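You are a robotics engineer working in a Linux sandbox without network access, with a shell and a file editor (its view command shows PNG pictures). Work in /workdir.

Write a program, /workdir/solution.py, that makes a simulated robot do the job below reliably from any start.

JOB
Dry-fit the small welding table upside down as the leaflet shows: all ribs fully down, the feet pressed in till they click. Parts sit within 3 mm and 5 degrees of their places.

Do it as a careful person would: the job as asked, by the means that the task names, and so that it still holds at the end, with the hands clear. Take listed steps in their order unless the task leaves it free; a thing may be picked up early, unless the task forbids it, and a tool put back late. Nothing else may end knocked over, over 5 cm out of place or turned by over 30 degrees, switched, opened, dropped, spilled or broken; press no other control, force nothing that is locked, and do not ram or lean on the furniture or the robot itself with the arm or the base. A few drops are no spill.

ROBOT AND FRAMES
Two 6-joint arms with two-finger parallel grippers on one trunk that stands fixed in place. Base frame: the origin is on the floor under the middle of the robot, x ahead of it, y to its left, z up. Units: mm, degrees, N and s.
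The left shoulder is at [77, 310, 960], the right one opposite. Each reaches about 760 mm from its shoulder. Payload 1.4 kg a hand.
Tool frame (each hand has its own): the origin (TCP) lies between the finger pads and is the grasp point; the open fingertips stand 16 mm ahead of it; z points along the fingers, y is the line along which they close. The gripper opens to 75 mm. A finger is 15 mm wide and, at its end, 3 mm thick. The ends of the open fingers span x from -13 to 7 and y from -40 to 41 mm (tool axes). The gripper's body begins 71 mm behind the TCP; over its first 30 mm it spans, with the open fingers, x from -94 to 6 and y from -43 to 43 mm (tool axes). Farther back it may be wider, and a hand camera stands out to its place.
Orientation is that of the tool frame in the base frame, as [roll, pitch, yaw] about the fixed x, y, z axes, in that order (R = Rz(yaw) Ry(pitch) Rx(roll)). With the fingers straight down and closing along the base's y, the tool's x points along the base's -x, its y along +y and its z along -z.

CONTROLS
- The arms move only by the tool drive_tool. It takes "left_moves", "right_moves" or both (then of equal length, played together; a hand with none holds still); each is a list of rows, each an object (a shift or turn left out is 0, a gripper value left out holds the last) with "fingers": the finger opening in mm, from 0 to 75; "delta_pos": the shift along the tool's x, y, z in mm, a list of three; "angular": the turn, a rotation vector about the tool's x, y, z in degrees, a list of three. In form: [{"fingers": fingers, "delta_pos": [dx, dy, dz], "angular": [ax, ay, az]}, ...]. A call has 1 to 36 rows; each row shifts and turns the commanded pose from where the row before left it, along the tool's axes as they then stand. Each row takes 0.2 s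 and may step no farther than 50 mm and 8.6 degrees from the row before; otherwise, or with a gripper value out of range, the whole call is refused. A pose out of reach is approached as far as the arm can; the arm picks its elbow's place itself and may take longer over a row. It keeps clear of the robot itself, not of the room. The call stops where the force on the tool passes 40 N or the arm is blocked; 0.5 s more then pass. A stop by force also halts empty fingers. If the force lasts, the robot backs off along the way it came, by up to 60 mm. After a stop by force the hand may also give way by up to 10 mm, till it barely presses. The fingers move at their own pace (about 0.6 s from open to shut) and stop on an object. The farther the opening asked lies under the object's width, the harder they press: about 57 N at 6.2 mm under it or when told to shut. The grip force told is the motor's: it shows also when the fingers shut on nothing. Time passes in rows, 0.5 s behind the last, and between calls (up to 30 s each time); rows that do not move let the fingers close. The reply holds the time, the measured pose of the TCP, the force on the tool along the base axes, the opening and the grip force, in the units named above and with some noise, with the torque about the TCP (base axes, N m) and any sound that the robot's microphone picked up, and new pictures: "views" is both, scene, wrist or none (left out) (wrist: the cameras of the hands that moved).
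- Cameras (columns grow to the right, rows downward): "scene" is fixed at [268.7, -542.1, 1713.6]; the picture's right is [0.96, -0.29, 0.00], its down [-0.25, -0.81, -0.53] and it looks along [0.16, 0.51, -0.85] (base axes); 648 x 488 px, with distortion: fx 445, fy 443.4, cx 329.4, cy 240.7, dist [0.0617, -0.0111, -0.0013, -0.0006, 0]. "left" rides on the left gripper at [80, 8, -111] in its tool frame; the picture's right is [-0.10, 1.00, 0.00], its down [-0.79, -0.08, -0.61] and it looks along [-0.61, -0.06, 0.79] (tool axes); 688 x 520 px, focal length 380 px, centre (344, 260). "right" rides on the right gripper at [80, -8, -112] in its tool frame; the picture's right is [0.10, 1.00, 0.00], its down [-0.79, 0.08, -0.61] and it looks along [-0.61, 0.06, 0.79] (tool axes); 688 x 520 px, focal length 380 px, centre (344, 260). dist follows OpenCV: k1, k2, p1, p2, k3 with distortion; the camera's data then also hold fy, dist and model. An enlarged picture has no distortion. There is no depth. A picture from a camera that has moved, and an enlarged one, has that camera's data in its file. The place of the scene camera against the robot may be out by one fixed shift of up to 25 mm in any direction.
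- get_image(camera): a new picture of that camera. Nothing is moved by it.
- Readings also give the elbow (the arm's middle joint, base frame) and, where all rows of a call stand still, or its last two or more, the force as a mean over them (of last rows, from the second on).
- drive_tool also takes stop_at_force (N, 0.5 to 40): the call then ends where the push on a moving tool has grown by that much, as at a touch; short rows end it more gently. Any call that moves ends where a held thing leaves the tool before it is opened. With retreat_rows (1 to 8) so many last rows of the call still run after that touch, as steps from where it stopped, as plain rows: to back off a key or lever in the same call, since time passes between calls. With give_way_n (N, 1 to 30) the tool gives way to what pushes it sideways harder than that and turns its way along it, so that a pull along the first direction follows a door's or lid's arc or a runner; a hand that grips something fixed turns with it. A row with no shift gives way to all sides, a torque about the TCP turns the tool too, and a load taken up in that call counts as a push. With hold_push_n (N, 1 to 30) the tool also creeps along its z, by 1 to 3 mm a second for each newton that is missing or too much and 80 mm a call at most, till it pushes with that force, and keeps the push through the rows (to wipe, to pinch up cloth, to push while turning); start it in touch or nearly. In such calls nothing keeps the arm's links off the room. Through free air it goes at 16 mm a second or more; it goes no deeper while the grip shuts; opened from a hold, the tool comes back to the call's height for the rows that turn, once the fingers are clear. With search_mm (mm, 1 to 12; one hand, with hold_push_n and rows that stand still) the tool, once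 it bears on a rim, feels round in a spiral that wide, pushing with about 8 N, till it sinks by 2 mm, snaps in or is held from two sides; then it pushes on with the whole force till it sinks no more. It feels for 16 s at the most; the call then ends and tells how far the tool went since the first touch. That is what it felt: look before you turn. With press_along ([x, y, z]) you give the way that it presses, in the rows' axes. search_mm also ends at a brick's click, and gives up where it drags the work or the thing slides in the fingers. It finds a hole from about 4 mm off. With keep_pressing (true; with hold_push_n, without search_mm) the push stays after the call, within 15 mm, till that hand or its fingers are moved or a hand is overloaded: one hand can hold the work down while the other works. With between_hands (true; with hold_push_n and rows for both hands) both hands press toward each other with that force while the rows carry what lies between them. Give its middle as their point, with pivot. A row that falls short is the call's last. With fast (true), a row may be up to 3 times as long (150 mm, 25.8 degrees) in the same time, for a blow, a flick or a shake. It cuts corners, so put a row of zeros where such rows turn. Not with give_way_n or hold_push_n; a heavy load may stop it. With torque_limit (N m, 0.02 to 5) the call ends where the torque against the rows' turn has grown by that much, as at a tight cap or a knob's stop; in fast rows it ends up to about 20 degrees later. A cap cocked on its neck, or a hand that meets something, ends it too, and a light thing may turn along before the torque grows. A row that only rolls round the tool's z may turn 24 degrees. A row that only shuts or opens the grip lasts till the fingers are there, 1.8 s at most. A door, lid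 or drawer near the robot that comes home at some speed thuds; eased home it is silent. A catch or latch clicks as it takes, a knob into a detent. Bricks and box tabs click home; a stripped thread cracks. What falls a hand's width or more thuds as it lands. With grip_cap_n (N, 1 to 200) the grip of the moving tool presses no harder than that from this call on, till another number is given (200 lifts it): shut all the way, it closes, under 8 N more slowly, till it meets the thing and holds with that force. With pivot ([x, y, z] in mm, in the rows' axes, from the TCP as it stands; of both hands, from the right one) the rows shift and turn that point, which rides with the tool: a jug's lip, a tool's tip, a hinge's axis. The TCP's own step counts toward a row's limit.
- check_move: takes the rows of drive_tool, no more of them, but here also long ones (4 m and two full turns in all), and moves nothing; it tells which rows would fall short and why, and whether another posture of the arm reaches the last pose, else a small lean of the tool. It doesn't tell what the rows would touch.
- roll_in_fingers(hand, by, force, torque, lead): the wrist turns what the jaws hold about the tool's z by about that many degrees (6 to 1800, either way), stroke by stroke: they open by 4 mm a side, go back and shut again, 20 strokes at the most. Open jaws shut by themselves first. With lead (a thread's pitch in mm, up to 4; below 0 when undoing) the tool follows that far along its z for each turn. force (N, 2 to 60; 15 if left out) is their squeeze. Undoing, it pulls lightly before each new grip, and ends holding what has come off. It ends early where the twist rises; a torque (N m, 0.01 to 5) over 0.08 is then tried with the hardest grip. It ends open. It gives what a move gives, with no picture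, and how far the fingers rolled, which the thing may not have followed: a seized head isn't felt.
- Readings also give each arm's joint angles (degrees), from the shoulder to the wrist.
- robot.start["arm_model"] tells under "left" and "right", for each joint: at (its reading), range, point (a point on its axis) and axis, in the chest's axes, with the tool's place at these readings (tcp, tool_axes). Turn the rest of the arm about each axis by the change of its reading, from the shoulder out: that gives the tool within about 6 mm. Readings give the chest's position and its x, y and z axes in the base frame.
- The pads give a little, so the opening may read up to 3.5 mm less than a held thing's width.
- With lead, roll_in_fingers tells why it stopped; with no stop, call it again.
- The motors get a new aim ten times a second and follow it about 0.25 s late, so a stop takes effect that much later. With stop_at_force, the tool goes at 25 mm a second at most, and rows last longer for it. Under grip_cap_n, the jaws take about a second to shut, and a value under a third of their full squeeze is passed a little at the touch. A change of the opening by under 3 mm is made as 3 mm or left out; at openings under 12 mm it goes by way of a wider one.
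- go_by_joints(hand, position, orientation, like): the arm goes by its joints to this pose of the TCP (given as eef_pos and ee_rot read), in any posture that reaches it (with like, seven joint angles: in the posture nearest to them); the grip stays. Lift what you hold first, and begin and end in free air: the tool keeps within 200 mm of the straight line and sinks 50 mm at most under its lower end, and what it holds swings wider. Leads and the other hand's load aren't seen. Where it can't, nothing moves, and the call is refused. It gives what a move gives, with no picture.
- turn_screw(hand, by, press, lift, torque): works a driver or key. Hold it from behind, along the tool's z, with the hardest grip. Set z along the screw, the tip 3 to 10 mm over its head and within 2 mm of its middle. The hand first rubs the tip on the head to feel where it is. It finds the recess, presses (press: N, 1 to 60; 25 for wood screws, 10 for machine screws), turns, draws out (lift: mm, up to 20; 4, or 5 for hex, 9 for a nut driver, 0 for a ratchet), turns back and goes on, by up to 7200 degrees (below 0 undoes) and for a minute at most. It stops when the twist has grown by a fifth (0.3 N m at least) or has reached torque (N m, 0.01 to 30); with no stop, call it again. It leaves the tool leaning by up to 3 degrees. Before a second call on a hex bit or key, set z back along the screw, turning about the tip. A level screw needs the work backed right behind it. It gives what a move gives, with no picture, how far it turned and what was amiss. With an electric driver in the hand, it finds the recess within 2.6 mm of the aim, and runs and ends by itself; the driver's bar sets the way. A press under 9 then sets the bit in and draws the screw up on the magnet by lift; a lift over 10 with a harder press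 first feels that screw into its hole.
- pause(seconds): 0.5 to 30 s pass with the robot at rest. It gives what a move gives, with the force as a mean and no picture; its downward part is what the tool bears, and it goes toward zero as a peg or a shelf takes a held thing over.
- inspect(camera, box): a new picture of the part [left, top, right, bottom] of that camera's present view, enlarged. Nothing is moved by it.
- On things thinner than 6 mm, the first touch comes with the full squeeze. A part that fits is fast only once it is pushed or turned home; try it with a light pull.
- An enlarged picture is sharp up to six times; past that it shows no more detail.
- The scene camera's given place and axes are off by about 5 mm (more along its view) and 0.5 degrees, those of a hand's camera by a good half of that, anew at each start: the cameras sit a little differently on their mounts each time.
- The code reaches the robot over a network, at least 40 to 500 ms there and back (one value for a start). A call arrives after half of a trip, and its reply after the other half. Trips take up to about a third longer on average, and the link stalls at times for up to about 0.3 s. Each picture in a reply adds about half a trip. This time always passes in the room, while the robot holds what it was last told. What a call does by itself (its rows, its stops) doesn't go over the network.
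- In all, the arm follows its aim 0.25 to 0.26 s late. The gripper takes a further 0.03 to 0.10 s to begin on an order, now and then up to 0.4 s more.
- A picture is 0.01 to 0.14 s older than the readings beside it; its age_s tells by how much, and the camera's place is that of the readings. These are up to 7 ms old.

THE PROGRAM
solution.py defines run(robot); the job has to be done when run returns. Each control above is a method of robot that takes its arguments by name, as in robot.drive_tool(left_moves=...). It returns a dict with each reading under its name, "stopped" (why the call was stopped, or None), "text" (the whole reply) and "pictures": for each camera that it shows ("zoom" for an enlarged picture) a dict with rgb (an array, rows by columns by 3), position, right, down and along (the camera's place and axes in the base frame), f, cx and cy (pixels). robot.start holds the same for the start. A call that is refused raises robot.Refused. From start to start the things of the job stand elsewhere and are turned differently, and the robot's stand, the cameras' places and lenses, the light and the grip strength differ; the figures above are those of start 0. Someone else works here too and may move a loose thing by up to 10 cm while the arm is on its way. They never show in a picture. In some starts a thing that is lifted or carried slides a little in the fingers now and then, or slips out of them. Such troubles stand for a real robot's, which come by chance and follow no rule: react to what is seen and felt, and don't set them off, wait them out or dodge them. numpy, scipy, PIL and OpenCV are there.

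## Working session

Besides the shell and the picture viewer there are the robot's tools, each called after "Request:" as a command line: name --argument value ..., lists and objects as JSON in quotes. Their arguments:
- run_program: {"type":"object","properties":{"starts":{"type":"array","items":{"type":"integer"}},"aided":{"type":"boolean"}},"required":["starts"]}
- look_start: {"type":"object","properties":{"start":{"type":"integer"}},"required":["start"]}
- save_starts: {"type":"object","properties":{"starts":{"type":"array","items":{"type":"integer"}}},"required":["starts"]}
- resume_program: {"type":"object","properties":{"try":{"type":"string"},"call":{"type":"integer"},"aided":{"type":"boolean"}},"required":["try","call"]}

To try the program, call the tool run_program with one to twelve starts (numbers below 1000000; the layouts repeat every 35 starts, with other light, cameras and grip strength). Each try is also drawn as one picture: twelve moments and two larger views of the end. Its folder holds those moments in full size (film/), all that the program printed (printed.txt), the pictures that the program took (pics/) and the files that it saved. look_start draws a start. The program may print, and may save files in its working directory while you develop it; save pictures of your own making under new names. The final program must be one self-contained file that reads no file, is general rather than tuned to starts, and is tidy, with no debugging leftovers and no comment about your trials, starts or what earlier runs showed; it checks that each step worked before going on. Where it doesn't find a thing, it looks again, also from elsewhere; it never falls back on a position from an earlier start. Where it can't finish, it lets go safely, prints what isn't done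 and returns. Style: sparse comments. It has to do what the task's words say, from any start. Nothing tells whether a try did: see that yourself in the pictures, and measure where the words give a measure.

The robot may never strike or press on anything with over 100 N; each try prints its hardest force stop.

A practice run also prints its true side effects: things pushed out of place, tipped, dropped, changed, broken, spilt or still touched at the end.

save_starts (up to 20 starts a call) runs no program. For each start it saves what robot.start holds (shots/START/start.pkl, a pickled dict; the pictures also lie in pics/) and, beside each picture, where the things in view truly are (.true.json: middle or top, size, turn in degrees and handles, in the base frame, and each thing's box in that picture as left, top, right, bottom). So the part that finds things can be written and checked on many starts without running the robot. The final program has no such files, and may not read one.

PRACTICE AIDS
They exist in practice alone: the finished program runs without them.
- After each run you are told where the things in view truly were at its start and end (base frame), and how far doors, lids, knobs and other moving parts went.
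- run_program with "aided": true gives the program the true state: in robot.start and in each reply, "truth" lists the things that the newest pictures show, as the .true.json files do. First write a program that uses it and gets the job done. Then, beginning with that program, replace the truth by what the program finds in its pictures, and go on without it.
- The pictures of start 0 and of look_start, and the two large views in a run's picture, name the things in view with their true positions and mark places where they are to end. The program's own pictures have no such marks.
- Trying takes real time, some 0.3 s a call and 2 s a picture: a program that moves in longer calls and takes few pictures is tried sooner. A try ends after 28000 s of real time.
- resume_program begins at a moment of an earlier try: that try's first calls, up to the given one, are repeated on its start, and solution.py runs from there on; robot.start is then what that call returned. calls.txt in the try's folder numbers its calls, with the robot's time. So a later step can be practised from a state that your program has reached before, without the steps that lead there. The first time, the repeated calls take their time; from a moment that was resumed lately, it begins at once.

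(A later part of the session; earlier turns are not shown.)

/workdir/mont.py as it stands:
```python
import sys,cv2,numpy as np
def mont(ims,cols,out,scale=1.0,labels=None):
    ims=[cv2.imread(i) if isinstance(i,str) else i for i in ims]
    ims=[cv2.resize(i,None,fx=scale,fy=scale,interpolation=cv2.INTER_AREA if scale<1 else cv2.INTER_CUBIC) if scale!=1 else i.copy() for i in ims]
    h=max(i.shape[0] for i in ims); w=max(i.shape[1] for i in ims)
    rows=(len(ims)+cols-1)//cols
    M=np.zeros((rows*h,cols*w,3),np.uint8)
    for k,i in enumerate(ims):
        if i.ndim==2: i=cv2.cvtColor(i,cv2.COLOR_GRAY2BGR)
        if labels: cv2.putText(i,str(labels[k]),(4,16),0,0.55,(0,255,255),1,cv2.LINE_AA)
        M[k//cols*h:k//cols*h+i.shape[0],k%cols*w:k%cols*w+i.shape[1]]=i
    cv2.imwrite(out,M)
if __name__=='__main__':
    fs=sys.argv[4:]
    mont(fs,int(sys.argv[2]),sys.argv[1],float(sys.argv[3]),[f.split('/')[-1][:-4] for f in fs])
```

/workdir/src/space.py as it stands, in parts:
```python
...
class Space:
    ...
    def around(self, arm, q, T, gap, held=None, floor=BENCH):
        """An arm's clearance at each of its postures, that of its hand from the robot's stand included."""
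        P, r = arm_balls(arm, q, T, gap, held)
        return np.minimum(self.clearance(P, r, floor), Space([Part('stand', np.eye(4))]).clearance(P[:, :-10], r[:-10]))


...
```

Request:
run_program --starts '[0,1,2,3,4,5,6,7]'

```text
start 0: the program ran to its end; ended at 1573 s after 573 calls; force stops 0; side effects: none; picture: runs/026_start0/film.png
truly, at the start (base frame, mm): slotted table plate middle [494.0, -7.0, 743.0], turned -159.0 degrees; long tabbed rib middle [504.0, 297.0, 773.0], turned -3.0 degrees; long tabbed rib middle [502.0, 261.0, 773.0], turned -3.0 degrees; long tabbed rib middle [500.0, 225.0, 773.0], turned -3.0 degrees; long tabbed rib middle [498.0, 189.0, 773.0], turned -3.0 degrees; short cross rib middle [567.0, -210.0, 770.0], turned -1.0 degrees; short cross rib middle [567.0, -246.0, 770.0], turned -1.0 degrees; short cross rib middle [566.0, -282.0, 770.0], turned -1.0 degrees; short cross rib middle [566.0, -318.0, 770.0], turned -1.0 degrees; short cross rib middle [566.0, -354.0, 770.0], turned -1.0 degrees; short cross rib middle [565.0, -390.0, 770.0], turned -1.0 degrees; square tube leg middle [540.0, 405.0, 800.0], turned -153.0 degrees; square tube leg middle [402.0, 399.0, 800.0], turned 58.0 degrees; square tube leg middle [448.0, 510.0, 800.0], turned 64.0 degrees; square tube leg middle [390.0, 496.0, 800.0], turned 113.0 degrees; push-in foot middle [343.0, -293.0, 752.0], turned -155.0 degrees
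truly, at the end (base frame, mm): slotted table plate middle [493.0, -6.0, 743.0], turned -159.0 degrees; long tabbed rib middle [475.0, 40.0, 765.0], turned 21.0 degrees; long tabbed rib middle [511.0, -52.0, 765.0], turned 21.0 degrees; long tabbed rib middle [462.0, 73.0, 765.0], turned 21.0 degrees; long tabbed rib middle [524.0, -85.0, 765.0], turned 21.0 degrees; short cross rib middle [585.0, 30.0, 768.0], turned -69.0 degrees; short cross rib middle [619.0, 43.0, 768.0], turned -69.0 degrees; short cross rib middle [524.0, 6.0, 768.0], turned -69.0 degrees; short cross rib middle [462.0, -18.0, 768.0], turned 111.0 degrees; short cross rib middle [401.0, -42.0, 768.0], turned 111.0 degrees; short cross rib middle [367.0, -55.0, 768.0], turned 111.0 degrees; square tube leg middle [627.0, -26.0, 806.0], turned 111.0 degrees; square tube leg middle [577.0, 99.0, 806.0], turned 111.0 degrees; square tube leg middle [359.0, 14.0, 806.0], turned -68.0 degrees; square tube leg middle [408.0, -111.0, 806.0], turned 21.0 degrees; push-in foot middle [343.0, -293.0, 752.0], turned -155.0 degrees
<run_path>.Lost: <<run_path>.Part object at 0x7f6245b4ded0>

start 1: the program ran to its end; ended at 1612 s after 620 calls; force stops 0; side effects: none; picture: runs/026_start1/film.png
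truly, at the start (base frame, mm): slotted table plate middle [421.0, -62.0, 743.0], turned -176.0 degrees; long tabbed rib middle [423.0, 329.0, 773.0], turned -8.0 degrees; long tabbed rib middle [418.0, 293.0, 773.0], turned -8.0 degrees; long tabbed rib middle [414.0, 257.0, 773.0], turned -8.0 degrees; long tabbed rib middle [409.0, 221.0, 773.0], turned -8.0 degrees; short cross rib middle [417.0, -214.0, 770.0], turned 2.0 degrees; short cross rib middle [419.0, -250.0, 770.0], turned 2.0 degrees; short cross rib middle [420.0, -286.0, 770.0], turned 2.0 degrees; short cross rib middle [421.0, -322.0, 770.0], turned 2.0 degrees; short cross rib middle [423.0, -357.0, 770.0], turned 2.0 degrees; short cross rib middle [424.0, -393.0, 770.0], turned 2.0 degrees; square tube leg middle [303.0, 448.0, 800.0], turned -100.0 degrees; square tube leg middle [289.0, 139.0, 800.0], turned -22.0 degrees; square tube leg middle [231.0, 172.0, 800.0], turned -163.0 degrees; square tube leg middle [286.0, 534.0, 800.0], turned -6.0 degrees; push-in foot middle [229.0, 102.0, 752.0], turned 137.0 degrees
truly, at the end (base frame, mm): slotted table plate middle [419.0, -59.0, 743.0], turned -176.0 degrees; long tabbed rib middle [425.0, -144.0, 765.0], turned 4.0 degrees; long tabbed rib middle [423.0, -109.0, 765.0], turned 4.0 degrees; long tabbed rib middle [416.0, -11.0, 765.0], turned 4.0 degrees; long tabbed rib middle [413.0, 25.0, 765.0], turned 4.0 degrees; short cross rib middle [386.0, -62.0, 768.0], turned 94.0 degrees; short cross rib middle [452.0, -57.0, 768.0], turned 94.0 degrees; short cross rib middle [320.0, -67.0, 768.0], turned 94.0 degrees; short cross rib middle [284.0, -70.0, 768.0], turned 94.0 degrees; short cross rib middle [518.0, -52.0, 768.0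], turned 94.0 degrees; short cross rib middle [554.0, -50.0, 768.0], turned 94.0 degrees; square tube leg middle [297.0, -2.0, 806.0], turned -176.0 degrees; square tube leg middle [540.0, -118.0, 806.0], turned -86.0 degrees; square tube leg middle [307.0, -135.0, 806.0], turned 94.0 degrees; square tube leg middle [531.0, 16.0, 806.0], turned 4.0 degrees; push-in foot middle [297.0, -2.0, 866.0], turned -177.0 degrees

start 2: the program ran to its end; ended at 1976 s after 751 calls; force stops 1, the hardest at 40 N; side effects: none; picture: runs/026_start2/film.png
truly, at the start (base frame, mm): slotted table plate middle [425.0, -123.0, 743.0], turned 168.0 degrees; long tabbed rib middle [507.0, 244.0, 773.0], turned -3.0 degrees; long tabbed rib middle [505.0, 208.0, 773.0], turned -3.0 degrees; long tabbed rib middle [503.0, 172.0, 773.0], turned -3.0 degrees; long tabbed rib middle [502.0, 136.0, 773.0], turned -3.0 degrees; short cross rib middle [479.0, -320.0, 770.0], turned -16.0 degrees; short cross rib middle [469.0, -355.0, 770.0], turned -16.0 degrees; short cross rib middle [459.0, -389.0, 770.0], turned -16.0 degrees; short cross rib middle [449.0, -424.0, 770.0], turned -16.0 degrees; short cross rib middle [438.0, -458.0, 770.0], turned -16.0 degrees; short cross rib middle [428.0, -493.0, 770.0], turned -16.0 degrees; square tube leg middle [355.0, 301.0, 800.0], turned -39.0 degrees; square tube leg middle [575.0, 41.0, 800.0], turned -84.0 degrees; square tube leg middle [316.0, 385.0, 800.0], turned -84.0 degrees; square tube leg middle [280.0, 285.0, 800.0], turned -50.0 degrees; push-in foot middle [285.0, -527.0, 752.0], turned -144.0 degrees
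truly, at the end (base frame, mm): slotted table plate middle [423.0, -122.0, 743.0], turned 167.0 degrees; long tabbed rib middle [442.0, -39.0, 765.0], turned -13.0 degrees; long tabbed rib middle [434.0, -74.0, 765.0], turned -13.0 degrees; long tabbed rib middle [405.0, -205.0, 765.0], turned -13.0 degrees; long tabbed rib middle [412.0, -170.0, 765.0], turned -13.0 degrees; short cross rib middle [391.0, -114.0, 768.0], turned 77.0 degrees; short cross rib middle [455.0, -129.0, 768.0], turned 77.0 degrees; short cross rib middle [520.0, -143.0, 768.0], turned 77.0 degrees; short cross rib middle [592.0, -159.0, 742.0], turned 77.0 degrees; short cross rib middle [326.0, -100.0, 768.0], turned 77.0 degrees; short cross rib middle [291.0, -92.0, 768.0], turned 77.0 degrees; square tube leg middle [525.0, -214.0, 806.0], turned -103.0 degrees; square tube leg middle [554.0, -83.0, 806.0], turned -103.0 degrees; square tube leg middle [324.0, -31.0, 806.0], turned 167.0 degrees; square tube leg middle [294.0, -162.0, 806.0], turned 167.0 degrees; push-in foot middle [525.0, -214.0, 866.0], turned -103.0 degrees

start 3: the program ran to its end; ended at 2091 s after 845 calls; force stops 0; side effects: none; picture: runs/026_start3/film.png
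truly, at the start (base frame, mm): slotted table plate middle [438.0, -8.0, 743.0], turned 4.0 degrees; long tabbed rib middle [427.0, 281.0, 773.0], turned 24.0 degrees; long tabbed rib middle [441.0, 248.0, 773.0], turned 24.0 degrees; long tabbed rib middle [456.0, 215.0, 773.0], turned 24.0 degrees; long tabbed rib middle [470.0, 182.0, 773.0], turned 24.0 degrees; short cross rib middle [488.0, -242.0, 770.0], turned -2.0 degrees; short cross rib middle [486.0, -278.0, 770.0], turned -2.0 degrees; short cross rib middle [485.0, -314.0, 770.0], turned -2.0 degrees; short cross rib middle [484.0, -350.0, 770.0], turned -2.0 degrees; short cross rib middle [483.0, -386.0, 770.0], turned -2.0 degrees; short cross rib middle [482.0, -422.0, 770.0], turned -2.0 degrees; square tube leg middle [371.0, 482.0, 800.0], turned 94.0 degrees; square tube leg middle [570.0, 386.0, 800.0], turned 105.0 degrees; square tube leg middle [306.0, 388.0, 800.0], turned 80.0 degrees; square tube leg middle [402.0, 385.0, 800.0], turned -79.0 degrees; push-in foot middle [241.0, 81.0, 752.0], turned -139.0 degrees
truly, at the end (base frame, mm): slotted table plate middle [437.0, -7.0, 743.0], turned 4.0 degrees; long tabbed rib middle [441.0, -56.0, 765.0], turned 4.0 degrees; long tabbed rib middle [443.0, -92.0, 765.0], turned 4.0 degrees; long tabbed rib middle [434.0, 42.0, 765.0], turned 4.0 degrees; long tabbed rib middle [432.0, 78.0, 765.0], turned 4.0 degrees; short cross rib middle [572.0, 2.0, 768.0], turned -86.0 degrees; short cross rib middle [404.0, -10.0, 768.0], turned 94.0 degrees; short cross rib middle [470.0, -5.0, 768.0], turned 94.0 degrees; short cross rib middle [338.0, -14.0, 768.0], turned 94.0 degrees; short cross rib middle [302.0, -17.0, 768.0], turned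 94.0 degrees; short cross rib middle [536.0, 0.0, 768.0], turned 94.0 degrees; square tube leg middle [558.0, -66.0, 806.0], turned 94.0 degrees; square tube leg middle [550.0, 68.0, 806.0], turned 94.0 degrees; square tube leg middle [316.0, 52.0, 806.0], turned 4.0 degrees; square tube leg middle [325.0, -82.0, 806.0], turned -176.0 degrees; push-in foot middle [325.0, -82.0, 866.0], turned -87.0 degrees

start 4: the program ran to its end; ended at 930 s after 417 calls; force stops 0; side effects: none; picture: runs/026_start4/film.png
truly, at the start (base frame, mm): slotted table plate middle [494.0, -72.0, 743.0], turned 177.0 degrees; long tabbed rib middle [455.0, 216.0, 773.0], turned 0.0 degrees; long tabbed rib middle [455.0, 180.0, 773.0], turned 0.0 degrees; long tabbed rib middle [455.0, 144.0, 773.0], turned 0.0 degrees; long tabbed rib middle [455.0, 108.0, 773.0], turned 0.0 degrees; short cross rib middle [430.0, -296.0, 770.0], turned 2.0 degrees; short cross rib middle [431.0, -332.0, 770.0], turned 2.0 degrees; short cross rib middle [432.0, -368.0, 770.0], turned 2.0 degrees; short cross rib middle [434.0, -404.0, 770.0], turned 2.0 degrees; short cross rib middle [435.0, -440.0, 770.0], turned 2.0 degrees; short cross rib middle [436.0, -476.0, 770.0], turned 2.0 degrees; square tube leg middle [313.0, 286.0, 800.0], turned -13.0 degrees; square tube leg middle [533.0, 355.0, 800.0], turned -132.0 degrees; square tube leg middle [715.0, 167.0, 800.0], turned 160.0 degrees; square tube leg middle [696.0, 279.0, 800.0], turned -135.0 degrees; push-in foot middle [392.0, -232.0, 752.0], turned -98.0 degrees
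truly, at the end (base frame, mm): slotted table plate middle [494.0, -71.0, 743.0], turned 177.0 degrees; long tabbed rib middle [499.0, 13.0, 765.0], turned -3.0 degrees; long tabbed rib middle [497.0, -22.0, 765.0], turned -3.0 degrees; long tabbed rib middle [491.0, -121.0, 765.0], turned -3.0 degrees; long tabbed rib middle [489.0, -156.0, 765.0], turned -3.0 degrees; short cross rib middle [461.0, -70.0, 768.0], turned 86.0 degrees; short cross rib middle [431.0, -332.0, 770.0], turned 2.0 degrees; short cross rib middle [432.0, -368.0, 770.0], turned 2.0 degrees; short cross rib middle [434.0, -404.0, 770.0], turned 2.0 degrees; short cross rib middle [527.0, -74.0, 768.0], turned 87.0 degrees; short cross rib middle [436.0, -476.0, 770.0], turned 2.0 degrees; square tube leg middle [313.0, 286.0, 800.0], turned -13.0 degrees; square tube leg middle [533.0, 355.0, 800.0], turned -132.0 degrees; square tube leg middle [715.0, 167.0, 800.0], turned 160.0 degrees; square tube leg middle [696.0, 279.0, 800.0], turned -135.0 degrees; push-in foot middle [392.0, -232.0, 752.0], turned -98.0 degrees
h')
<run_path>.Trouble: a part or its place is out of reach

start 5: the program ran to its end; ended at 2172 s after 734 calls; force stops 0; side effects: none; picture: runs/026_start5/film.png
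truly, at the start (base frame, mm): slotted table plate middle [540.0, 7.0, 743.0], turned 38.0 degrees; long tabbed rib middle [465.0, 335.0, 773.0], turned -2.0 degrees; long tabbed rib middle [464.0, 300.0, 773.0], turned -2.0 degrees; long tabbed rib middle [462.0, 264.0, 773.0], turned -2.0 degrees; long tabbed rib middle [461.0, 228.0, 773.0], turned -2.0 degrees; short cross rib middle [566.0, -242.0, 770.0], turned 8.0 degrees; short cross rib middle [571.0, -277.0, 770.0], turned 8.0 degrees; short cross rib middle [575.0, -313.0, 770.0], turned 8.0 degrees; short cross rib middle [580.0, -349.0, 770.0], turned 8.0 degrees; short cross rib middle [585.0, -384.0, 770.0], turned 8.0 degrees; short cross rib middle [590.0, -420.0, 770.0], turned 8.0 degrees; square tube leg middle [592.0, 417.0, 800.0], turned -130.0 degrees; square tube leg middle [776.0, 294.0, 800.0], turned 97.0 degrees; square tube leg middle [502.0, 446.0, 800.0], turned 15.0 degrees; square tube leg middle [709.0, 399.0, 800.0], turned 153.0 degrees; push-in foot middle [324.0, 136.0, 752.0], turned -30.0 degrees
truly, at the end (base frame, mm): slotted table plate middle [539.0, 8.0, 743.0], turned 38.0 degrees; long tabbed rib middle [592.0, -59.0, 765.0], turned 38.0 degrees; long tabbed rib middle [570.0, -31.0, 765.0], turned 38.0 degrees; long tabbed rib middle [487.0, 75.0, 765.0], turned 38.0 degrees; long tabbed rib middle [509.0, 47.0, 765.0], turned 38.0 degrees; short cross rib middle [565.0, 28.0, 768.0], turned 128.0 degrees; short cross rib middle [513.0, -12.0, 768.0], turned 128.0 degrees; short cross rib middle [645.0, 91.0, 768.0], turned 128.0 degrees; short cross rib middle [617.0, 69.0, 768.0], turned 128.0 degrees; short cross rib middle [461.0, -53.0, 768.0], turned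 -52.0 degrees; short cross rib middle [433.0, -75.0, 768.0], turned -52.0 degrees; square tube leg middle [673.0, 27.0, 806.0], turned 128.0 degrees; square tube leg middle [405.0, -12.0, 806.0], turned 38.0 degrees; square tube leg middle [590.0, 133.0, 806.0], turned -52.0 degrees; square tube leg middle [489.0, -117.0, 806.0], turned 129.0 degrees; push-in foot middle [324.0, 136.0, 752.0], turned -30.0 degrees
h')
<run_path>.Trouble: a part or its place is out of reach

start 6: the program ran to its end; ended at 521 s after 242 calls; force stops 0; side effects: none; picture: runs/026_start6/film.png
truly, at the start (base frame, mm): slotted table plate middle [567.0, 2.0, 743.0], turned -94.0 degrees; long tabbed rib middle [547.0, 316.0, 773.0], turned -2.0 degrees; long tabbed rib middle [546.0, 281.0, 773.0], turned -2.0 degrees; long tabbed rib middle [545.0, 245.0, 773.0], turned -2.0 degrees; long tabbed rib middle [544.0, 209.0, 773.0], turned -2.0 degrees; short cross rib middle [551.0, -197.0, 770.0], turned 3.0 degrees; short cross rib middle [553.0, -233.0, 770.0], turned 3.0 degrees; short cross rib middle [555.0, -269.0, 770.0], turned 3.0 degrees; short cross rib middle [557.0, -305.0, 770.0], turned 3.0 degrees; short cross rib middle [558.0, -341.0, 770.0], turned 3.0 degrees; short cross rib middle [560.0, -377.0, 770.0], turned 3.0 degrees; square tube leg middle [399.0, 98.0, 800.0], turned -36.0 degrees; square tube leg middle [533.0, 371.0, 800.0], turned -53.0 degrees; square tube leg middle [502.0, 558.0, 800.0], turned -23.0 degrees; square tube leg middle [790.0, 236.0, 800.0], turned -150.0 degrees; push-in foot middle [510.0, -487.0, 752.0], turned -57.0 degrees
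truly, at the end (base frame, mm): slotted table plate middle [567.0, 2.0, 743.0], turned -94.0 degrees; long tabbed rib middle [547.0, 316.0, 773.0], turned -2.0 degrees; long tabbed rib middle [546.0, 281.0, 773.0], turned -2.0 degrees; long tabbed rib middle [545.0, 245.0, 773.0], turned -2.0 degrees; long tabbed rib middle [544.0, 209.0, 773.0], turned -2.0 degrees; short cross rib middle [551.0, -197.0, 770.0], turned 3.0 degrees; short cross rib middle [553.0, -233.0, 770.0], turned 3.0 degrees; short cross rib middle [555.0, -269.0, 770.0], turned 3.0 degrees; short cross rib middle [557.0, -305.0, 770.0], turned 3.0 degrees; short cross rib middle [558.0, -341.0, 770.0], turned 3.0 degrees; short cross rib middle [560.0, -377.0, 770.0], turned 3.0 degrees; square tube leg middle [399.0, 98.0, 800.0], turned -36.0 degrees; square tube leg middle [533.0, 371.0, 800.0], turned -53.0 degrees; square tube leg middle [502.0, 558.0, 800.0], turned -23.0 degrees; square tube leg middle [790.0, 236.0, 800.0], turned -150.0 degrees; push-in foot middle [510.0, -487.0, 752.0], turned -57.0 degrees
h')
<run_path>.Trouble: a part or its place is out of reach

start 7: the program ran to its end; ended at 1476 s after 566 calls; force stops 0; side effects: none; picture: runs/026_start7/film.png
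truly, at the start (base frame, mm): slotted table plate middle [443.0, -20.0, 743.0], turned -85.0 degrees; long tabbed rib middle [506.0, 359.0, 773.0], turned -7.0 degrees; long tabbed rib middle [501.0, 323.0, 773.0], turned -7.0 degrees; long tabbed rib middle [497.0, 287.0, 773.0], turned -7.0 degrees; long tabbed rib middle [492.0, 252.0, 773.0], turned -7.0 degrees; short cross rib middle [494.0, -224.0, 770.0], turned 3.0 degrees; short cross rib middle [495.0, -260.0, 770.0], turned 3.0 degrees; short cross rib middle [497.0, -296.0, 770.0], turned 3.0 degrees; short cross rib middle [499.0, -332.0, 770.0], turned 3.0 degrees; short cross rib middle [501.0, -368.0, 770.0], turned 3.0 degrees; short cross rib middle [503.0, -403.0, 770.0], turned 3.0 degrees; square tube leg middle [520.0, 476.0, 800.0], turned 11.0 degrees; square tube leg middle [373.0, 182.0, 800.0], turned 168.0 degrees; square tube leg middle [428.0, 490.0, 800.0], turned 6.0 degrees; square tube leg middle [656.0, 88.0, 800.0], turned 12.0 degrees; push-in foot middle [272.0, 23.0, 752.0], turned -41.0 degrees
truly, at the end (base frame, mm): slotted table plate middle [443.0, -20.0, 743.0], turned -85.0 degrees; long tabbed rib middle [359.0, -28.0, 765.0], turned -85.0 degrees; long tabbed rib middle [395.0, -25.0, 765.0], turned -85.0 degrees; long tabbed rib middle [493.0, -16.0, 765.0], turned -85.0 degrees; long tabbed rib middle [528.0, -13.0, 765.0], turned -85.0 degrees; short cross rib middle [447.0, -53.0, 768.0], turned 5.0 degrees; short cross rib middle [455.0, -155.0, 768.0], turned 5.0 degrees; short cross rib middle [441.0, 13.0, 768.0], turned 5.0 degrees; short cross rib middle [435.0, 79.0, 768.0], turned 5.0 degrees; short cross rib middle [452.0, -119.0, 768.0], turned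 5.0 degrees; short cross rib middle [432.0, 115.0, 768.0], turned 5.0 degrees; square tube leg middle [387.0, -143.0, 806.0], turned -85.0 degrees; square tube leg middle [520.0, -131.0, 806.0], turned 95.0 degrees; square tube leg middle [500.0, 102.0, 806.0], turned 5.0 degrees; square tube leg middle [367.0, 91.0, 806.0], turned -85.0 degrees; push-in foot middle [367.0, 91.0, 866.0], turned -85.0 degrees
```

```bash
cd /workdir && ./S 26
```

```text
0: fitted 14+0 hops 19 57:('no free way') 4 83:('no free way') 5 573:Lost(<<run_path>.Part object at 0x7f6245b4ded0 573:CRASH   573 1573 END cpu 54.41
1: fitted 14+4 hops 18  620 1612 END cpu 55.12
2: fitted 15+4 hops 19 572:('it does not click') 3  751 1976 END cpu 64.41
3: fitted 15+4 hops 23 557:('a part is not where it was') 4 647:('no free way') 4 673:('no free way') 5 712:('no free way') 4  845 2091 END cpu 72.30
4: fitted 6+0 hops 6 225:('a part or its place is out of reach') 2 273:('a part or its place is out of reach') 2 321:('a part or its place is out of reach') 2 369:('a part or its place is out of reach') 2 417:('a part or its place is out of reach') 2 417:CRASH   417 930 END cpu 67.46
5: fitted 14+0 hops 20 542:('a part or its place is out of reach') 2 590:('a part or its place is out of reach') 2 638:('a part or its place is out of reach') 2 686:('a part or its place is out of reach') 2 734:('a part or its place is out of reach') 2 734:CRASH   734 2172 END cpu 74.86
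6: fitted 0+0 hops 0 50:('a part or its place is out of reach') 2 98:('a part or its place is out of reach') 2 146:('a part or its place is out of reach') 2 194:('a part or its place is out of reach') 2 242:('a part or its place is out of reach') 2 242:CRASH   242 521 END cpu 63.64
7: fitted 14+4 hops 18  566 1476 END cpu 49.90
```

```bash
cd /workdir && sed -i 's/clearance(P\[:, :-10\], r\[:-10\]))/clearance(P[:, :-10], r[:-10], 0))/' src/space.py && W=150 ./L 26 2 'HOP cross|check cross|REPLY|TROUBLE' 40
```

```text
153 393 HOP cross right True 1.72 [460.6 -359.8 792.1] [447.9 -133.8 790.0] [-0.9 -10.0]
182 476 check cross True 0.97 100.14 [0.1 0.3 -0.7 1.2 -0.2 0.1] #66 #67
182 476 HOP cross right True 1.54 [471.0 -325.3 791.7] [383.2 -120.4 790.0] [-0.9 -10.0]
209 546 check cross True 0.86 113.81 [0.2 0.1 -0.2 0.4 -0.1 0.1] #75 #76
209 546 HOP cross right True 2.62 [421.0 -497.4 793.8] [547.7 -155.2 790.0] [-1.7 -20.0]
234 610 check cross True 0.85 95.78 [-0.0 0.0 3.2 -0.0 -0.1 0.0] #84 #85
234 610 HOP cross right True 3.33 [439.9 -428.8 795.3] [547.7 -154.9 790.0] [-1.7 -20.0]
264 691 check cross True 0.86 70.60 [-0.1 -0.0 1.0 0.3 -0.0 0.1] #93 #94
264 691 HOP cross right True 2.12 [449.7 -394.9 794.9] [511.6 -148.1 790.0] [-0.9 -10.0]
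321 839 check cross True 0.99 106.86 [0.3 0.5 0.5 2.0 -0.1 -0.0] #110 #111
321 839 HOP cross right True 1.40 [430.4 -462.8 794.3] [318.0 -105.8 790.0] [-0.9 -10.0]
348 909 check cross True 0.82 155.90 [0.0 0.1 0.0 -0.1 0.0 -0.2] #119 #120
348 909 HOP cross right True 3.35 [547.6 -154.9 793.2] [283.3 -99.0 790.0] [-1.7 -20.0]
373 972 check cross True 0.89 164.49 [-0.1 0.1 0.4 -0.4 0.0 -0.1] #128 #129
475 1266 REPLY drive_tool stopped in row 5 (left hand): the force on the tool passed its limit at 40 N (the readings are from after the stop); the com
568 1515 REPLY drive_tool stopped in row 4 (right hand): the arm was blocked; the commanded pose is now the measured one stopped in row 4 (right hand)
572 1524 TROUBLE Trouble('it does not click') 3
616 1626 REPLY drive_tool None heard: snap
648 1708 REPLY drive_tool None heard: snap
683 1802 REPLY drive_tool None heard: snap
742 1952 REPLY drive_tool None heard: snap
```

```bash
cd /workdir && W=150 ./L 26 2 . 5000 | awk '$1>=209 && $1<=321' | grep -vE 'still|watch| go |plate ' | cut -c1-125 | head -75; cd runs/026_start2/ov; python /workdir/mont.py /workdir/v/m.png 3 0.7 082.jpg 084.jpg 085.jpg 091.jpg 093.jpg 094.jpg
```

```text
209 546 check cross True 0.86 113.81 [0.2 0.1 -0.2 0.4 -0.1 0.1] #75 #76
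209 546 HOP cross right True 2.62 [421.0 -497.4 793.8] [547.7 -155.2 790.0] [-1.7 -20.0]
212 558 spot cross 0.96 55.42 0.96 [-2.7 -1.6 1.4 0.6 0.2 -0.1] #77
214 567 at grasp [-0.5 -0.3 -1.3 0.0 0.1 -0.1]
215 569 gripped 4.60 [-0.7 -0.2 -1.3 -0.0 0.2 0.0]
220 581 held cross 0.98 71.75 [3.6 0.4 -2.4 -0.2 0.0 -0.2] [0.3 0.2 0.2 0.2 0.2 0.1] #78 #79
221 587 poised [-0.1 0.1 49.2 0.0 0.1 0.1]
223 587 held cross 0.91 69.07 [0.2 0.0 -0.5 -0.0 0.2 0.0] [0.3 0.1 0.2 0.1 0.3 0.1] #80 #81
224 592 poised [-0.2 -0.6 48.5 -0.1 0.0 -0.0]
225 595 landed [-0.0 0.7 35.4 -0.1 0.0 0.2]
226 596 lowered [-1.7 0.4 21.9 0.1 0.4 0.1]
227 598 lowered [0.6 1.0 1.6 -0.0 -0.2 0.2]
229 598 pressed 0.92 382.96 [1.0 -0.3 0.5 -0.1 0.1 0.1] #82
229 598 held cross 0.83 53.64 [0.2 -0.0 0.4 -0.1 -0.5 -0.0] [0.4 0.1 0.4 0.1 0.4 0.1] #82 #83
229 598 held cross 0.82 47.69 [0.3 -0.0 0.6 -0.2 -0.7 -0.1] [0.5 0.2 0.5 0.2 0.6 0.1] #82 #83
229 598 seen [0.2 0.5 1.3 0.0 -0.7 0.1]
234 610 check cross True 0.85 95.78 [-0.0 0.0 3.2 -0.0 -0.1 0.0] #84 #85
234 610 HOP cross right True 3.33 [439.9 -428.8 795.3] [547.7 -154.9 790.0] [-1.7 -20.0]
237 622 spot cross 0.96 44.09 0.96 [-3.7 -0.2 0.4 -0.2 0.1 0.0] #86
239 632 at grasp [-0.8 0.1 -0.5 -0.0 0.2 -0.0]
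240 633 gripped 4.50 [-1.2 0.1 -0.7 -0.0 0.3 -0.0]
245 646 held cross 0.87 68.65 [1.3 0.5 -2.6 -0.2 0.0 0.1] [0.3 0.2 0.2 0.2 0.2 0.1] #87 #88
246 651 poised [-1.2 0.4 46.8 0.2 0.2 -0.2]
248 651 held cross 0.80 57.87 [0.0 0.1 -1.2 0.1 -0.1 -0.0] [0.3 0.1 0.3 0.2 0.3 0.1] #89 #90
248 651 held cross 0.96 50.69 [4.4 -0.1 -0.6 -1.1 -0.1 -0.2] [0.3 0.2 0.5 0.2 0.4 0.1] #89 #90
249 656 poised [0.2 0.0 49.2 -0.0 0.0 0.0]
250 659 landed [0.5 -2.3 43.6 -0.8 -0.2 -0.0]
251 661 lowered [1.2 -2.0 43.4 -0.8 -0.1 0.1]
252 665 lowered [-0.5 -3.7 27.9 -0.6 0.2 0.3]
253 667 lowered [0.7 -4.6 21.5 -1.1 -0.0 0.1]
254 668 lowered [0.6 -4.8 21.3 -1.3 -0.1 0.0]
255 673 lowered [-0.4 -5.7 21.7 -1.2 -0.1 0.0]
256 677 lowered [1.8 -11.1 10.5 -2.2 -0.3 0.0]
257 679 lowered [1.2 -11.7 0.1 -2.5 -0.1 -0.1]
259 679 pressed 0.93 346.12 [0.6 -2.3 -0.7 0.2 0.1 -0.1] #91
259 679 held cross 0.97 32.81 [0.2 0.1 -0.2 0.7 -0.1 -0.1] [0.6 0.2 0.6 0.2 0.5 0.1] #91 #92
259 679 seen [1.4 -14.0 0.5 -2.0 -0.0 0.1]
264 691 check cross True 0.86 70.60 [-0.1 -0.0 1.0 0.3 -0.0 0.1] #93 #94
264 691 HOP cross right True 2.12 [449.7 -394.9 794.9] [511.6 -148.1 790.0] [-0.9 -10.0]
267 701 spot cross 0.99 72.59 0.99 [-0.6 0.2 0.5 -0.6 0.2 -0.0] #95
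270 715 at grasp [-1.2 0.5 -1.2 0.1 0.2 0.1]
271 717 gripped 4.60 [-1.7 0.3 -1.1 0.1 0.4 -0.0]
276 730 held cross 0.87 69.69 [-0.4 0.6 -3.3 -0.5 -0.3 -0.1] [0.3 0.1 0.2 0.1 0.2 0.1] #96 #97
277 736 poised [-0.7 0.8 46.4 0.1 0.2 -0.1]
279 736 held cross 0.86 67.62 [-0.3 -0.0 0.2 -0.0 -0.2 0.0] [0.3 0.1 0.2 0.1 0.2 0.1] #98 #99
282 748 poised [-0.5 0.7 46.4 0.3 0.2 0.0]
283 751 landed [0.6 -0.4 35.8 -0.2 -0.1 0.0]
284 753 lowered [0.6 0.2 22.9 -0.0 -0.0 0.1]
285 755 lowered [-0.2 -0.9 21.3 -0.2 -0.2 -0.0]
286 759 lowered [0.4 -1.5 22.2 -0.6 -0.2 -0.2]
287 763 lowered [1.2 -2.1 22.5 -0.5 -0.3 0.0]
289 763 pressed 0.89 498.63 [-0.8 1.4 1.3 -0.2 -0.1 0.0] #100
289 763 held cross 0.88 59.48 [0.2 -0.1 0.3 0.2 -0.3 0.1] [0.4 0.1 0.3 0.1 0.3 0.1] #100 #101
289 763 seen [2.7 -0.2 21.6 -0.2 -0.7 0.1]
291 771 poised [-0.4 0.9 46.7 0.3 0.1 -0.0]
293 771 held cross 0.86 67.62 [-0.8 0.0 0.3 -0.1 0.2 -0.0] [0.3 0.1 0.2 0.1 0.2 0.1] #102 #103
294 776 poised [-0.2 0.5 47.7 0.2 0.1 0.1]
295 779 landed [-0.4 -0.2 36.9 -0.1 0.1 0.1]
296 780 lowered [0.4 0.3 22.4 0.0 -0.0 0.2]
297 782 lowered [0.2 0.3 21.7 -0.2 -0.0 0.2]
298 786 lowered [-0.2 -0.4 22.0 -0.1 -0.0 0.1]
299 791 lowered [0.1 -0.5 21.9 -0.2 -0.0 0.1]
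301 791 pressed 0.88 503.47 [0.0 0.3 -0.2 -0.0 -0.1 0.0] #104
301 791 held cross 0.81 60.98 [-0.6 -0.1 -0.2 0.2 0.1 0.1] [0.4 0.1 0.3 0.1 0.3 0.1] #104 #105
301 791 held cross 0.89 58.94 [4.7 -0.1 -0.3 0.4 -0.1 -0.0] [0.3 0.2 0.3 0.2 0.3 0.1] #104 #105
301 791 seen [4.7 -0.2 21.8 0.2 -0.2 0.0]
304 802 poised [0.0 1.0 46.5 -0.0 0.2 -0.1]
306 802 held cross 0.96 64.86 [-0.3 0.0 0.4 -0.2 -0.0 -0.0] [0.3 0.1 0.2 0.1 0.2 0.1] #106 #107
309 815 poised [0.3 0.0 48.8 0.1 0.1 0.1]
310 818 landed [0.5 -0.3 37.1 -0.2 -0.2 0.0]
311 820 lowered [0.1 3.4 22.7 0.7 0.1 0.1]
312 822 lowered [-0.1 3.1 22.2 0.6 -0.1 0.2]
313 826 lowered [-0.6 1.1 7.2 0.3 0.2 0.2]
314 828 lowered [0.1 0.3 0.5 -0.0 -0.1 0.1]
316 828 pressed 0.88 422.31 [0.8 -0.1 -0.2 -0.1 0.1 0.2] #108
```

View /workdir/v/m.png

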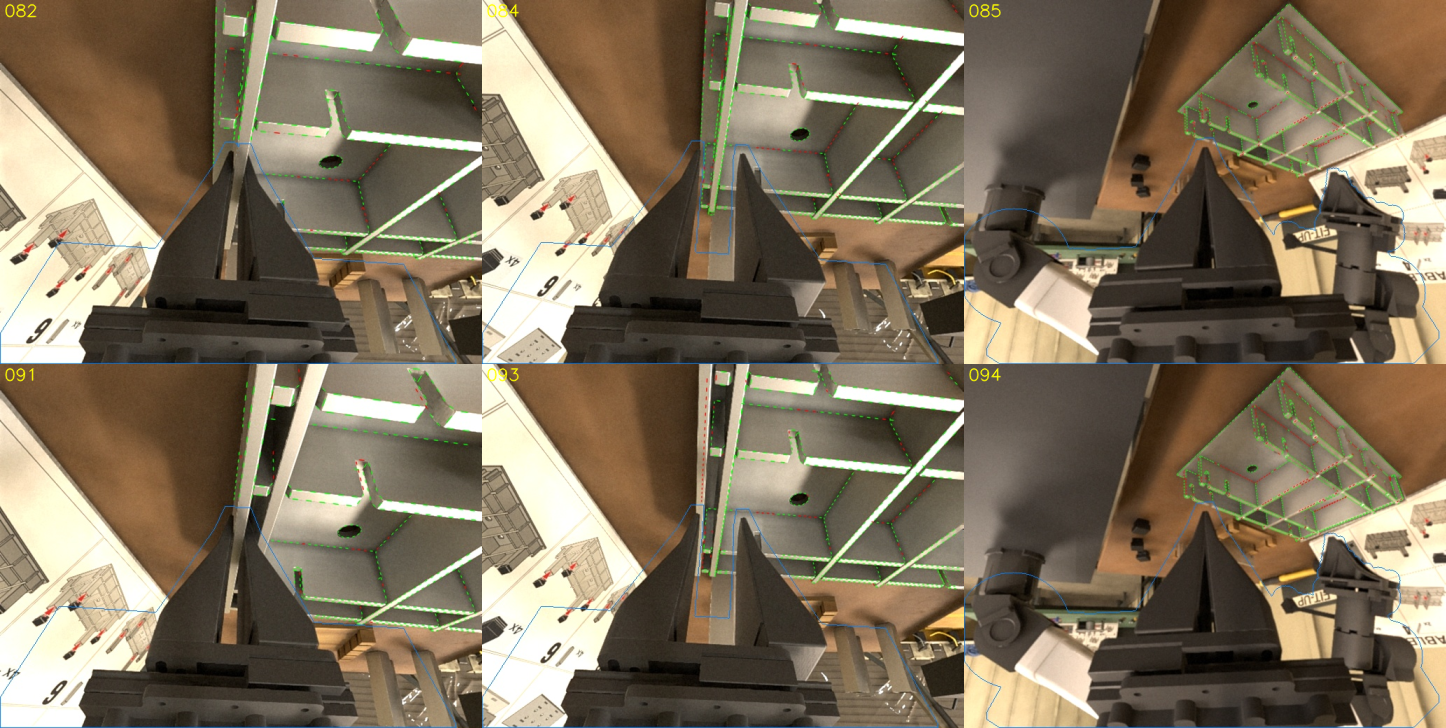

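```bash
cd /workdir && W=170 ./L 26 2 . 5000 | awk '($1>=462 && $1<=478) || ($1>=545 && $1<=572)' | grep -vE 'still|watch|plate ' | cut -c1-135; echo; W=170 ./L 26 0 . 5000 | awk '($1>=48 && $1<=58) || $1>=556' | grep -vE 'still|watch|plate |^ |before|after' | cut -c1-135
```

```text
463 1225 check leg False 0.91 28.79 [1.2 0.7 -0.1 0.1 -1.2 0.1] #155 #156
463 1225 check leg True 0.88 79.28 [0.2 -0.0 -1.1 0.6 -0.4 -0.2] #155 #156
463 1225 HOP leg left True 2.57 [269.4 277.1 860.1] [286.2 -168.1 866.0] [-1.7 -20.0]
463 1225 go left 66 17.02
466 1238 spot leg 0.90 85.84 0.89 [0.6 2.4 0.1 0.5 0.6 -0.1] #157
468 1247 at grasp [-0.3 -0.3 -0.5 -0.0 0.1 -0.1]
469 1249 gripped 29.50 [-0.2 0.0 -0.5 0.0 0.1 -0.1]
470 1250 go left 96 20.95
474 1263 held leg 0.87 97.19 [-1.8 -0.1 0.4 -0.1 -2.0 1.0] [0.3 0.1 0.2 0.1 0.2 0.3] #158 #159
475 1266 REPLY drive_tool stopped in row 5 (left hand): the force on the tool passed its limit at 40 N (the readings are from after the
478 1276 poised [1.8 -3.6 44.0 -2.7 1.3 -0.2]
545 1462 lowered [9.4 14.8 12.6 3.2 -2.7 0.3]
546 1466 lowered [0.1 3.9 11.5 0.8 -0.4 0.3]
547 1470 lowered [0.4 -0.5 11.8 -0.3 -0.4 0.1]
549 1470 pressed 0.63 171.42 [3.4 -1.7 0.9 -1.2 0.7 -0.8] #179
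549 1470 held foot 0.58 30.05 [0.0 0.1 -0.0 0.1 0.1 0.1] [0.4 0.2 0.2 0.5 0.4 0.7] #179 #180
549 1470 held foot 0.76 31.39 [3.5 -0.2 -1.6 0.0 -2.2 0.1] [0.4 0.2 0.2 0.6 0.5 0.7] #179 #180
549 1470 seen [2.6 -2.3 7.3 0.2 -1.9 1.5]
551 1477 poised [-1.4 -2.4 15.3 -3.1 3.1 -0.4]
553 1477 held foot 0.62 40.56 [-0.3 0.2 0.1 0.1 0.3 -0.1] [0.4 0.2 0.2 0.5 0.4 0.7] #181 #182
553 1477 held foot 0.80 39.19 [-4.5 0.2 2.3 0.4 2.6 0.1] [0.3 0.2 0.2 0.6 0.4 0.8] #181 #182
555 1486 poised [-1.7 -1.2 15.1 -3.0 3.1 0.1]
556 1489 landed [-1.4 -0.8 12.4 -2.7 3.0 0.1]
557 1492 pushed [11.3 19.4 12.0 1.1 0.6 0.3]
558 1496 upright [2.1 8.7 12.3 1.8 -0.8 0.2]
559 1497 lowered [2.8 9.4 12.0 2.0 -1.0 0.2]
560 1502 lowered [6.4 1.9 11.4 0.7 -1.6 -0.1]
561 1506 lowered [1.3 8.2 13.0 1.9 -0.7 0.3]
563 1506 pressed 0.65 153.44 [4.7 3.4 1.6 0.5 0.4 -0.1] #183
563 1506 held foot 0.61 39.90 [0.0 -0.2 0.0 -0.0 -0.0 -0.1] [0.3 0.2 0.2 0.5 0.4 0.7] #183 #184
563 1506 held foot 0.66 40.93 [5.5 0.5 -2.5 -0.4 -2.6 -0.4] [0.4 0.2 0.2 0.6 0.5 0.8] #183 #184
563 1506 seen [5.1 12.2 6.5 1.2 -2.9 -0.3]
564 1508 press 6 [6.1 11.7 9.7 2.1 -2.3 0.4] False
565 1510 press 10 [6.2 12.4 9.6 2.2 -2.1 0.4] False
566 1511 press 14 [6.2 13.2 9.9 2.6 -2.1 0.5] False
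567 1513 press 18 [6.1 12.7 8.8 2.4 -1.9 0.5] False
568 1515 REPLY drive_tool stopped in row 4 (right hand): the arm was blocked; the commanded pose is now the measured one stopped in row
569 1516 press 22 [10.2 16.8 9.6 3.6 -3.1 0.3] False
572 1524 TROUBLE Trouble('it does not click') 3
572 1524 go left 41 40.00

50 92 gather long 0 [27.2 26.5 26.3 25.9]
50 92 gather cross 0 [35.7 34.5 33.7 32.7 32.5 31.3]
50 92 gather leg 0 [23.1 22.1 19.9 19.8]
50 92 gather foot 0 [26.6 22.9 20.9 19.5]
50 92 slide 202.56 87.30 202.56
50 92 HOP long left True 24.76 [496.9 183.2 797.5] [522.5 -91.4 790.0] [-55.2 -40.0]
50 92 go left 54 12.38
52 110 spot long 0.91 64.35 0.88 [-1.3 0.1 0.0 0.4 -0.0 0.0] #23
54 120 at grasp [-1.7 0.8 -2.6 0.0 0.5 0.2]
55 122 gripped 4.70 [-1.6 0.9 -2.4 0.0 0.4 0.2]
56 124 go left None None
56 124 go right 2 40.00
57 125 go left None None
57 125 TROUBLE Trouble('no free way') 4
57 125 go left 60 22.15
58 131 go right 2 40.00
556 1530 lowered [0.2 1.1 1.4 0.1 -0.1 0.1]
558 1530 pressed 0.93 616.77 [-0.4 -1.7 -0.1 -0.1 0.1 0.0] #179
558 1530 held leg 0.85 69.77 [-0.2 0.1 -1.4 -0.1 -0.1 0.2] [0.2 0.2 0.1 0.2 0.2 0.3] #179 #180
558 1530 seen [0.2 -0.3 0.3 0.1 -0.1 0.3]
559 1535 letting go [-0.4 0.5 -0.4 -0.1 -0.0 -0.1]
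563 1542 check leg True 0.92 113.53 [-0.2 0.0 0.0 0.5 -0.0 0.6] #181 #182
563 1542 HOP foot right True 7.95 [452.0 -442.0 761.4] [625.6 -29.7 878.0] [-7.8 -45.0]
563 1542 go left 51 15.73
564 1547 go right 79 31.68
567 1556 spot foot 1.00 35.78 1.00 [3.7 -1.1 2.5 0.1 0.3 0.5] #183
569 1566 at grasp [-0.5 0.7 -1.7 0.2 0.2 -0.0]
570 1568 gripped 28.80 [-0.3 -0.1 -1.1 0.0 0.2 0.0]
571 1570 go right 68 20.07
572 1572 REPLY drive_tool stopped in row 5 (right hand): the held thing left the tool; the commanded pose is now the measured one stopp
573 1573 TROUBLE Lost(<<run_path>.Part object at 0x7f6245b4ded0>) 8
573 1573 CRASH Traceback (most recent call last):
<run_path>.Lost: <<run_path>.Part object at 0x7f6245b4ded0>
573 1573 END cpu 54.41
```

```bash
cd /workdir && ls && wc -l src/*.py && cat conf.json
```

```text
L
S
__pycache__
build.sh
cal.pkl
chk.py
conf.json
dbg.py
dev.py
e1.py
e2.py
e3.py
e4.py
e5.py
ed.py
fing.pkl
lag.pkl
ld.py
meas.pkl
mont.py
o1.pkl
o1.txt
o2.pkl
o2.txt
pics
runs
sc
shots
solution.py
src
start0
stats.py
t1.py
t10.py
t11.py
t12.py
t13.py
t14.py
t15.py
t16.py
t17.py
t18.py
t19.py
t2.py
t20.py
t21.py
t22.py
t23.py
t24.py
t25.py
t26.py
t27.py
t28.py
t29.py
t3.py
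t30.py
t31.py
t32.py
t33.py
t34.py
t35.py
t36.py
t37.py
t38.py
t39.py
t4.py
t40.py
t5.py
t6.py
t7.py
t8.py
t9.py
truth.py
v
  252 src/arm.py
   34 src/exp.py
  122 src/find.py
  246 src/fit.py
  442 src/job.py
  126 src/kin.py
   83 src/model.py
  210 src/plan.py
  117 src/scene.py
   83 src/shapes.py
  120 src/space.py
  109 src/tail.py
 1944 total
{}
```

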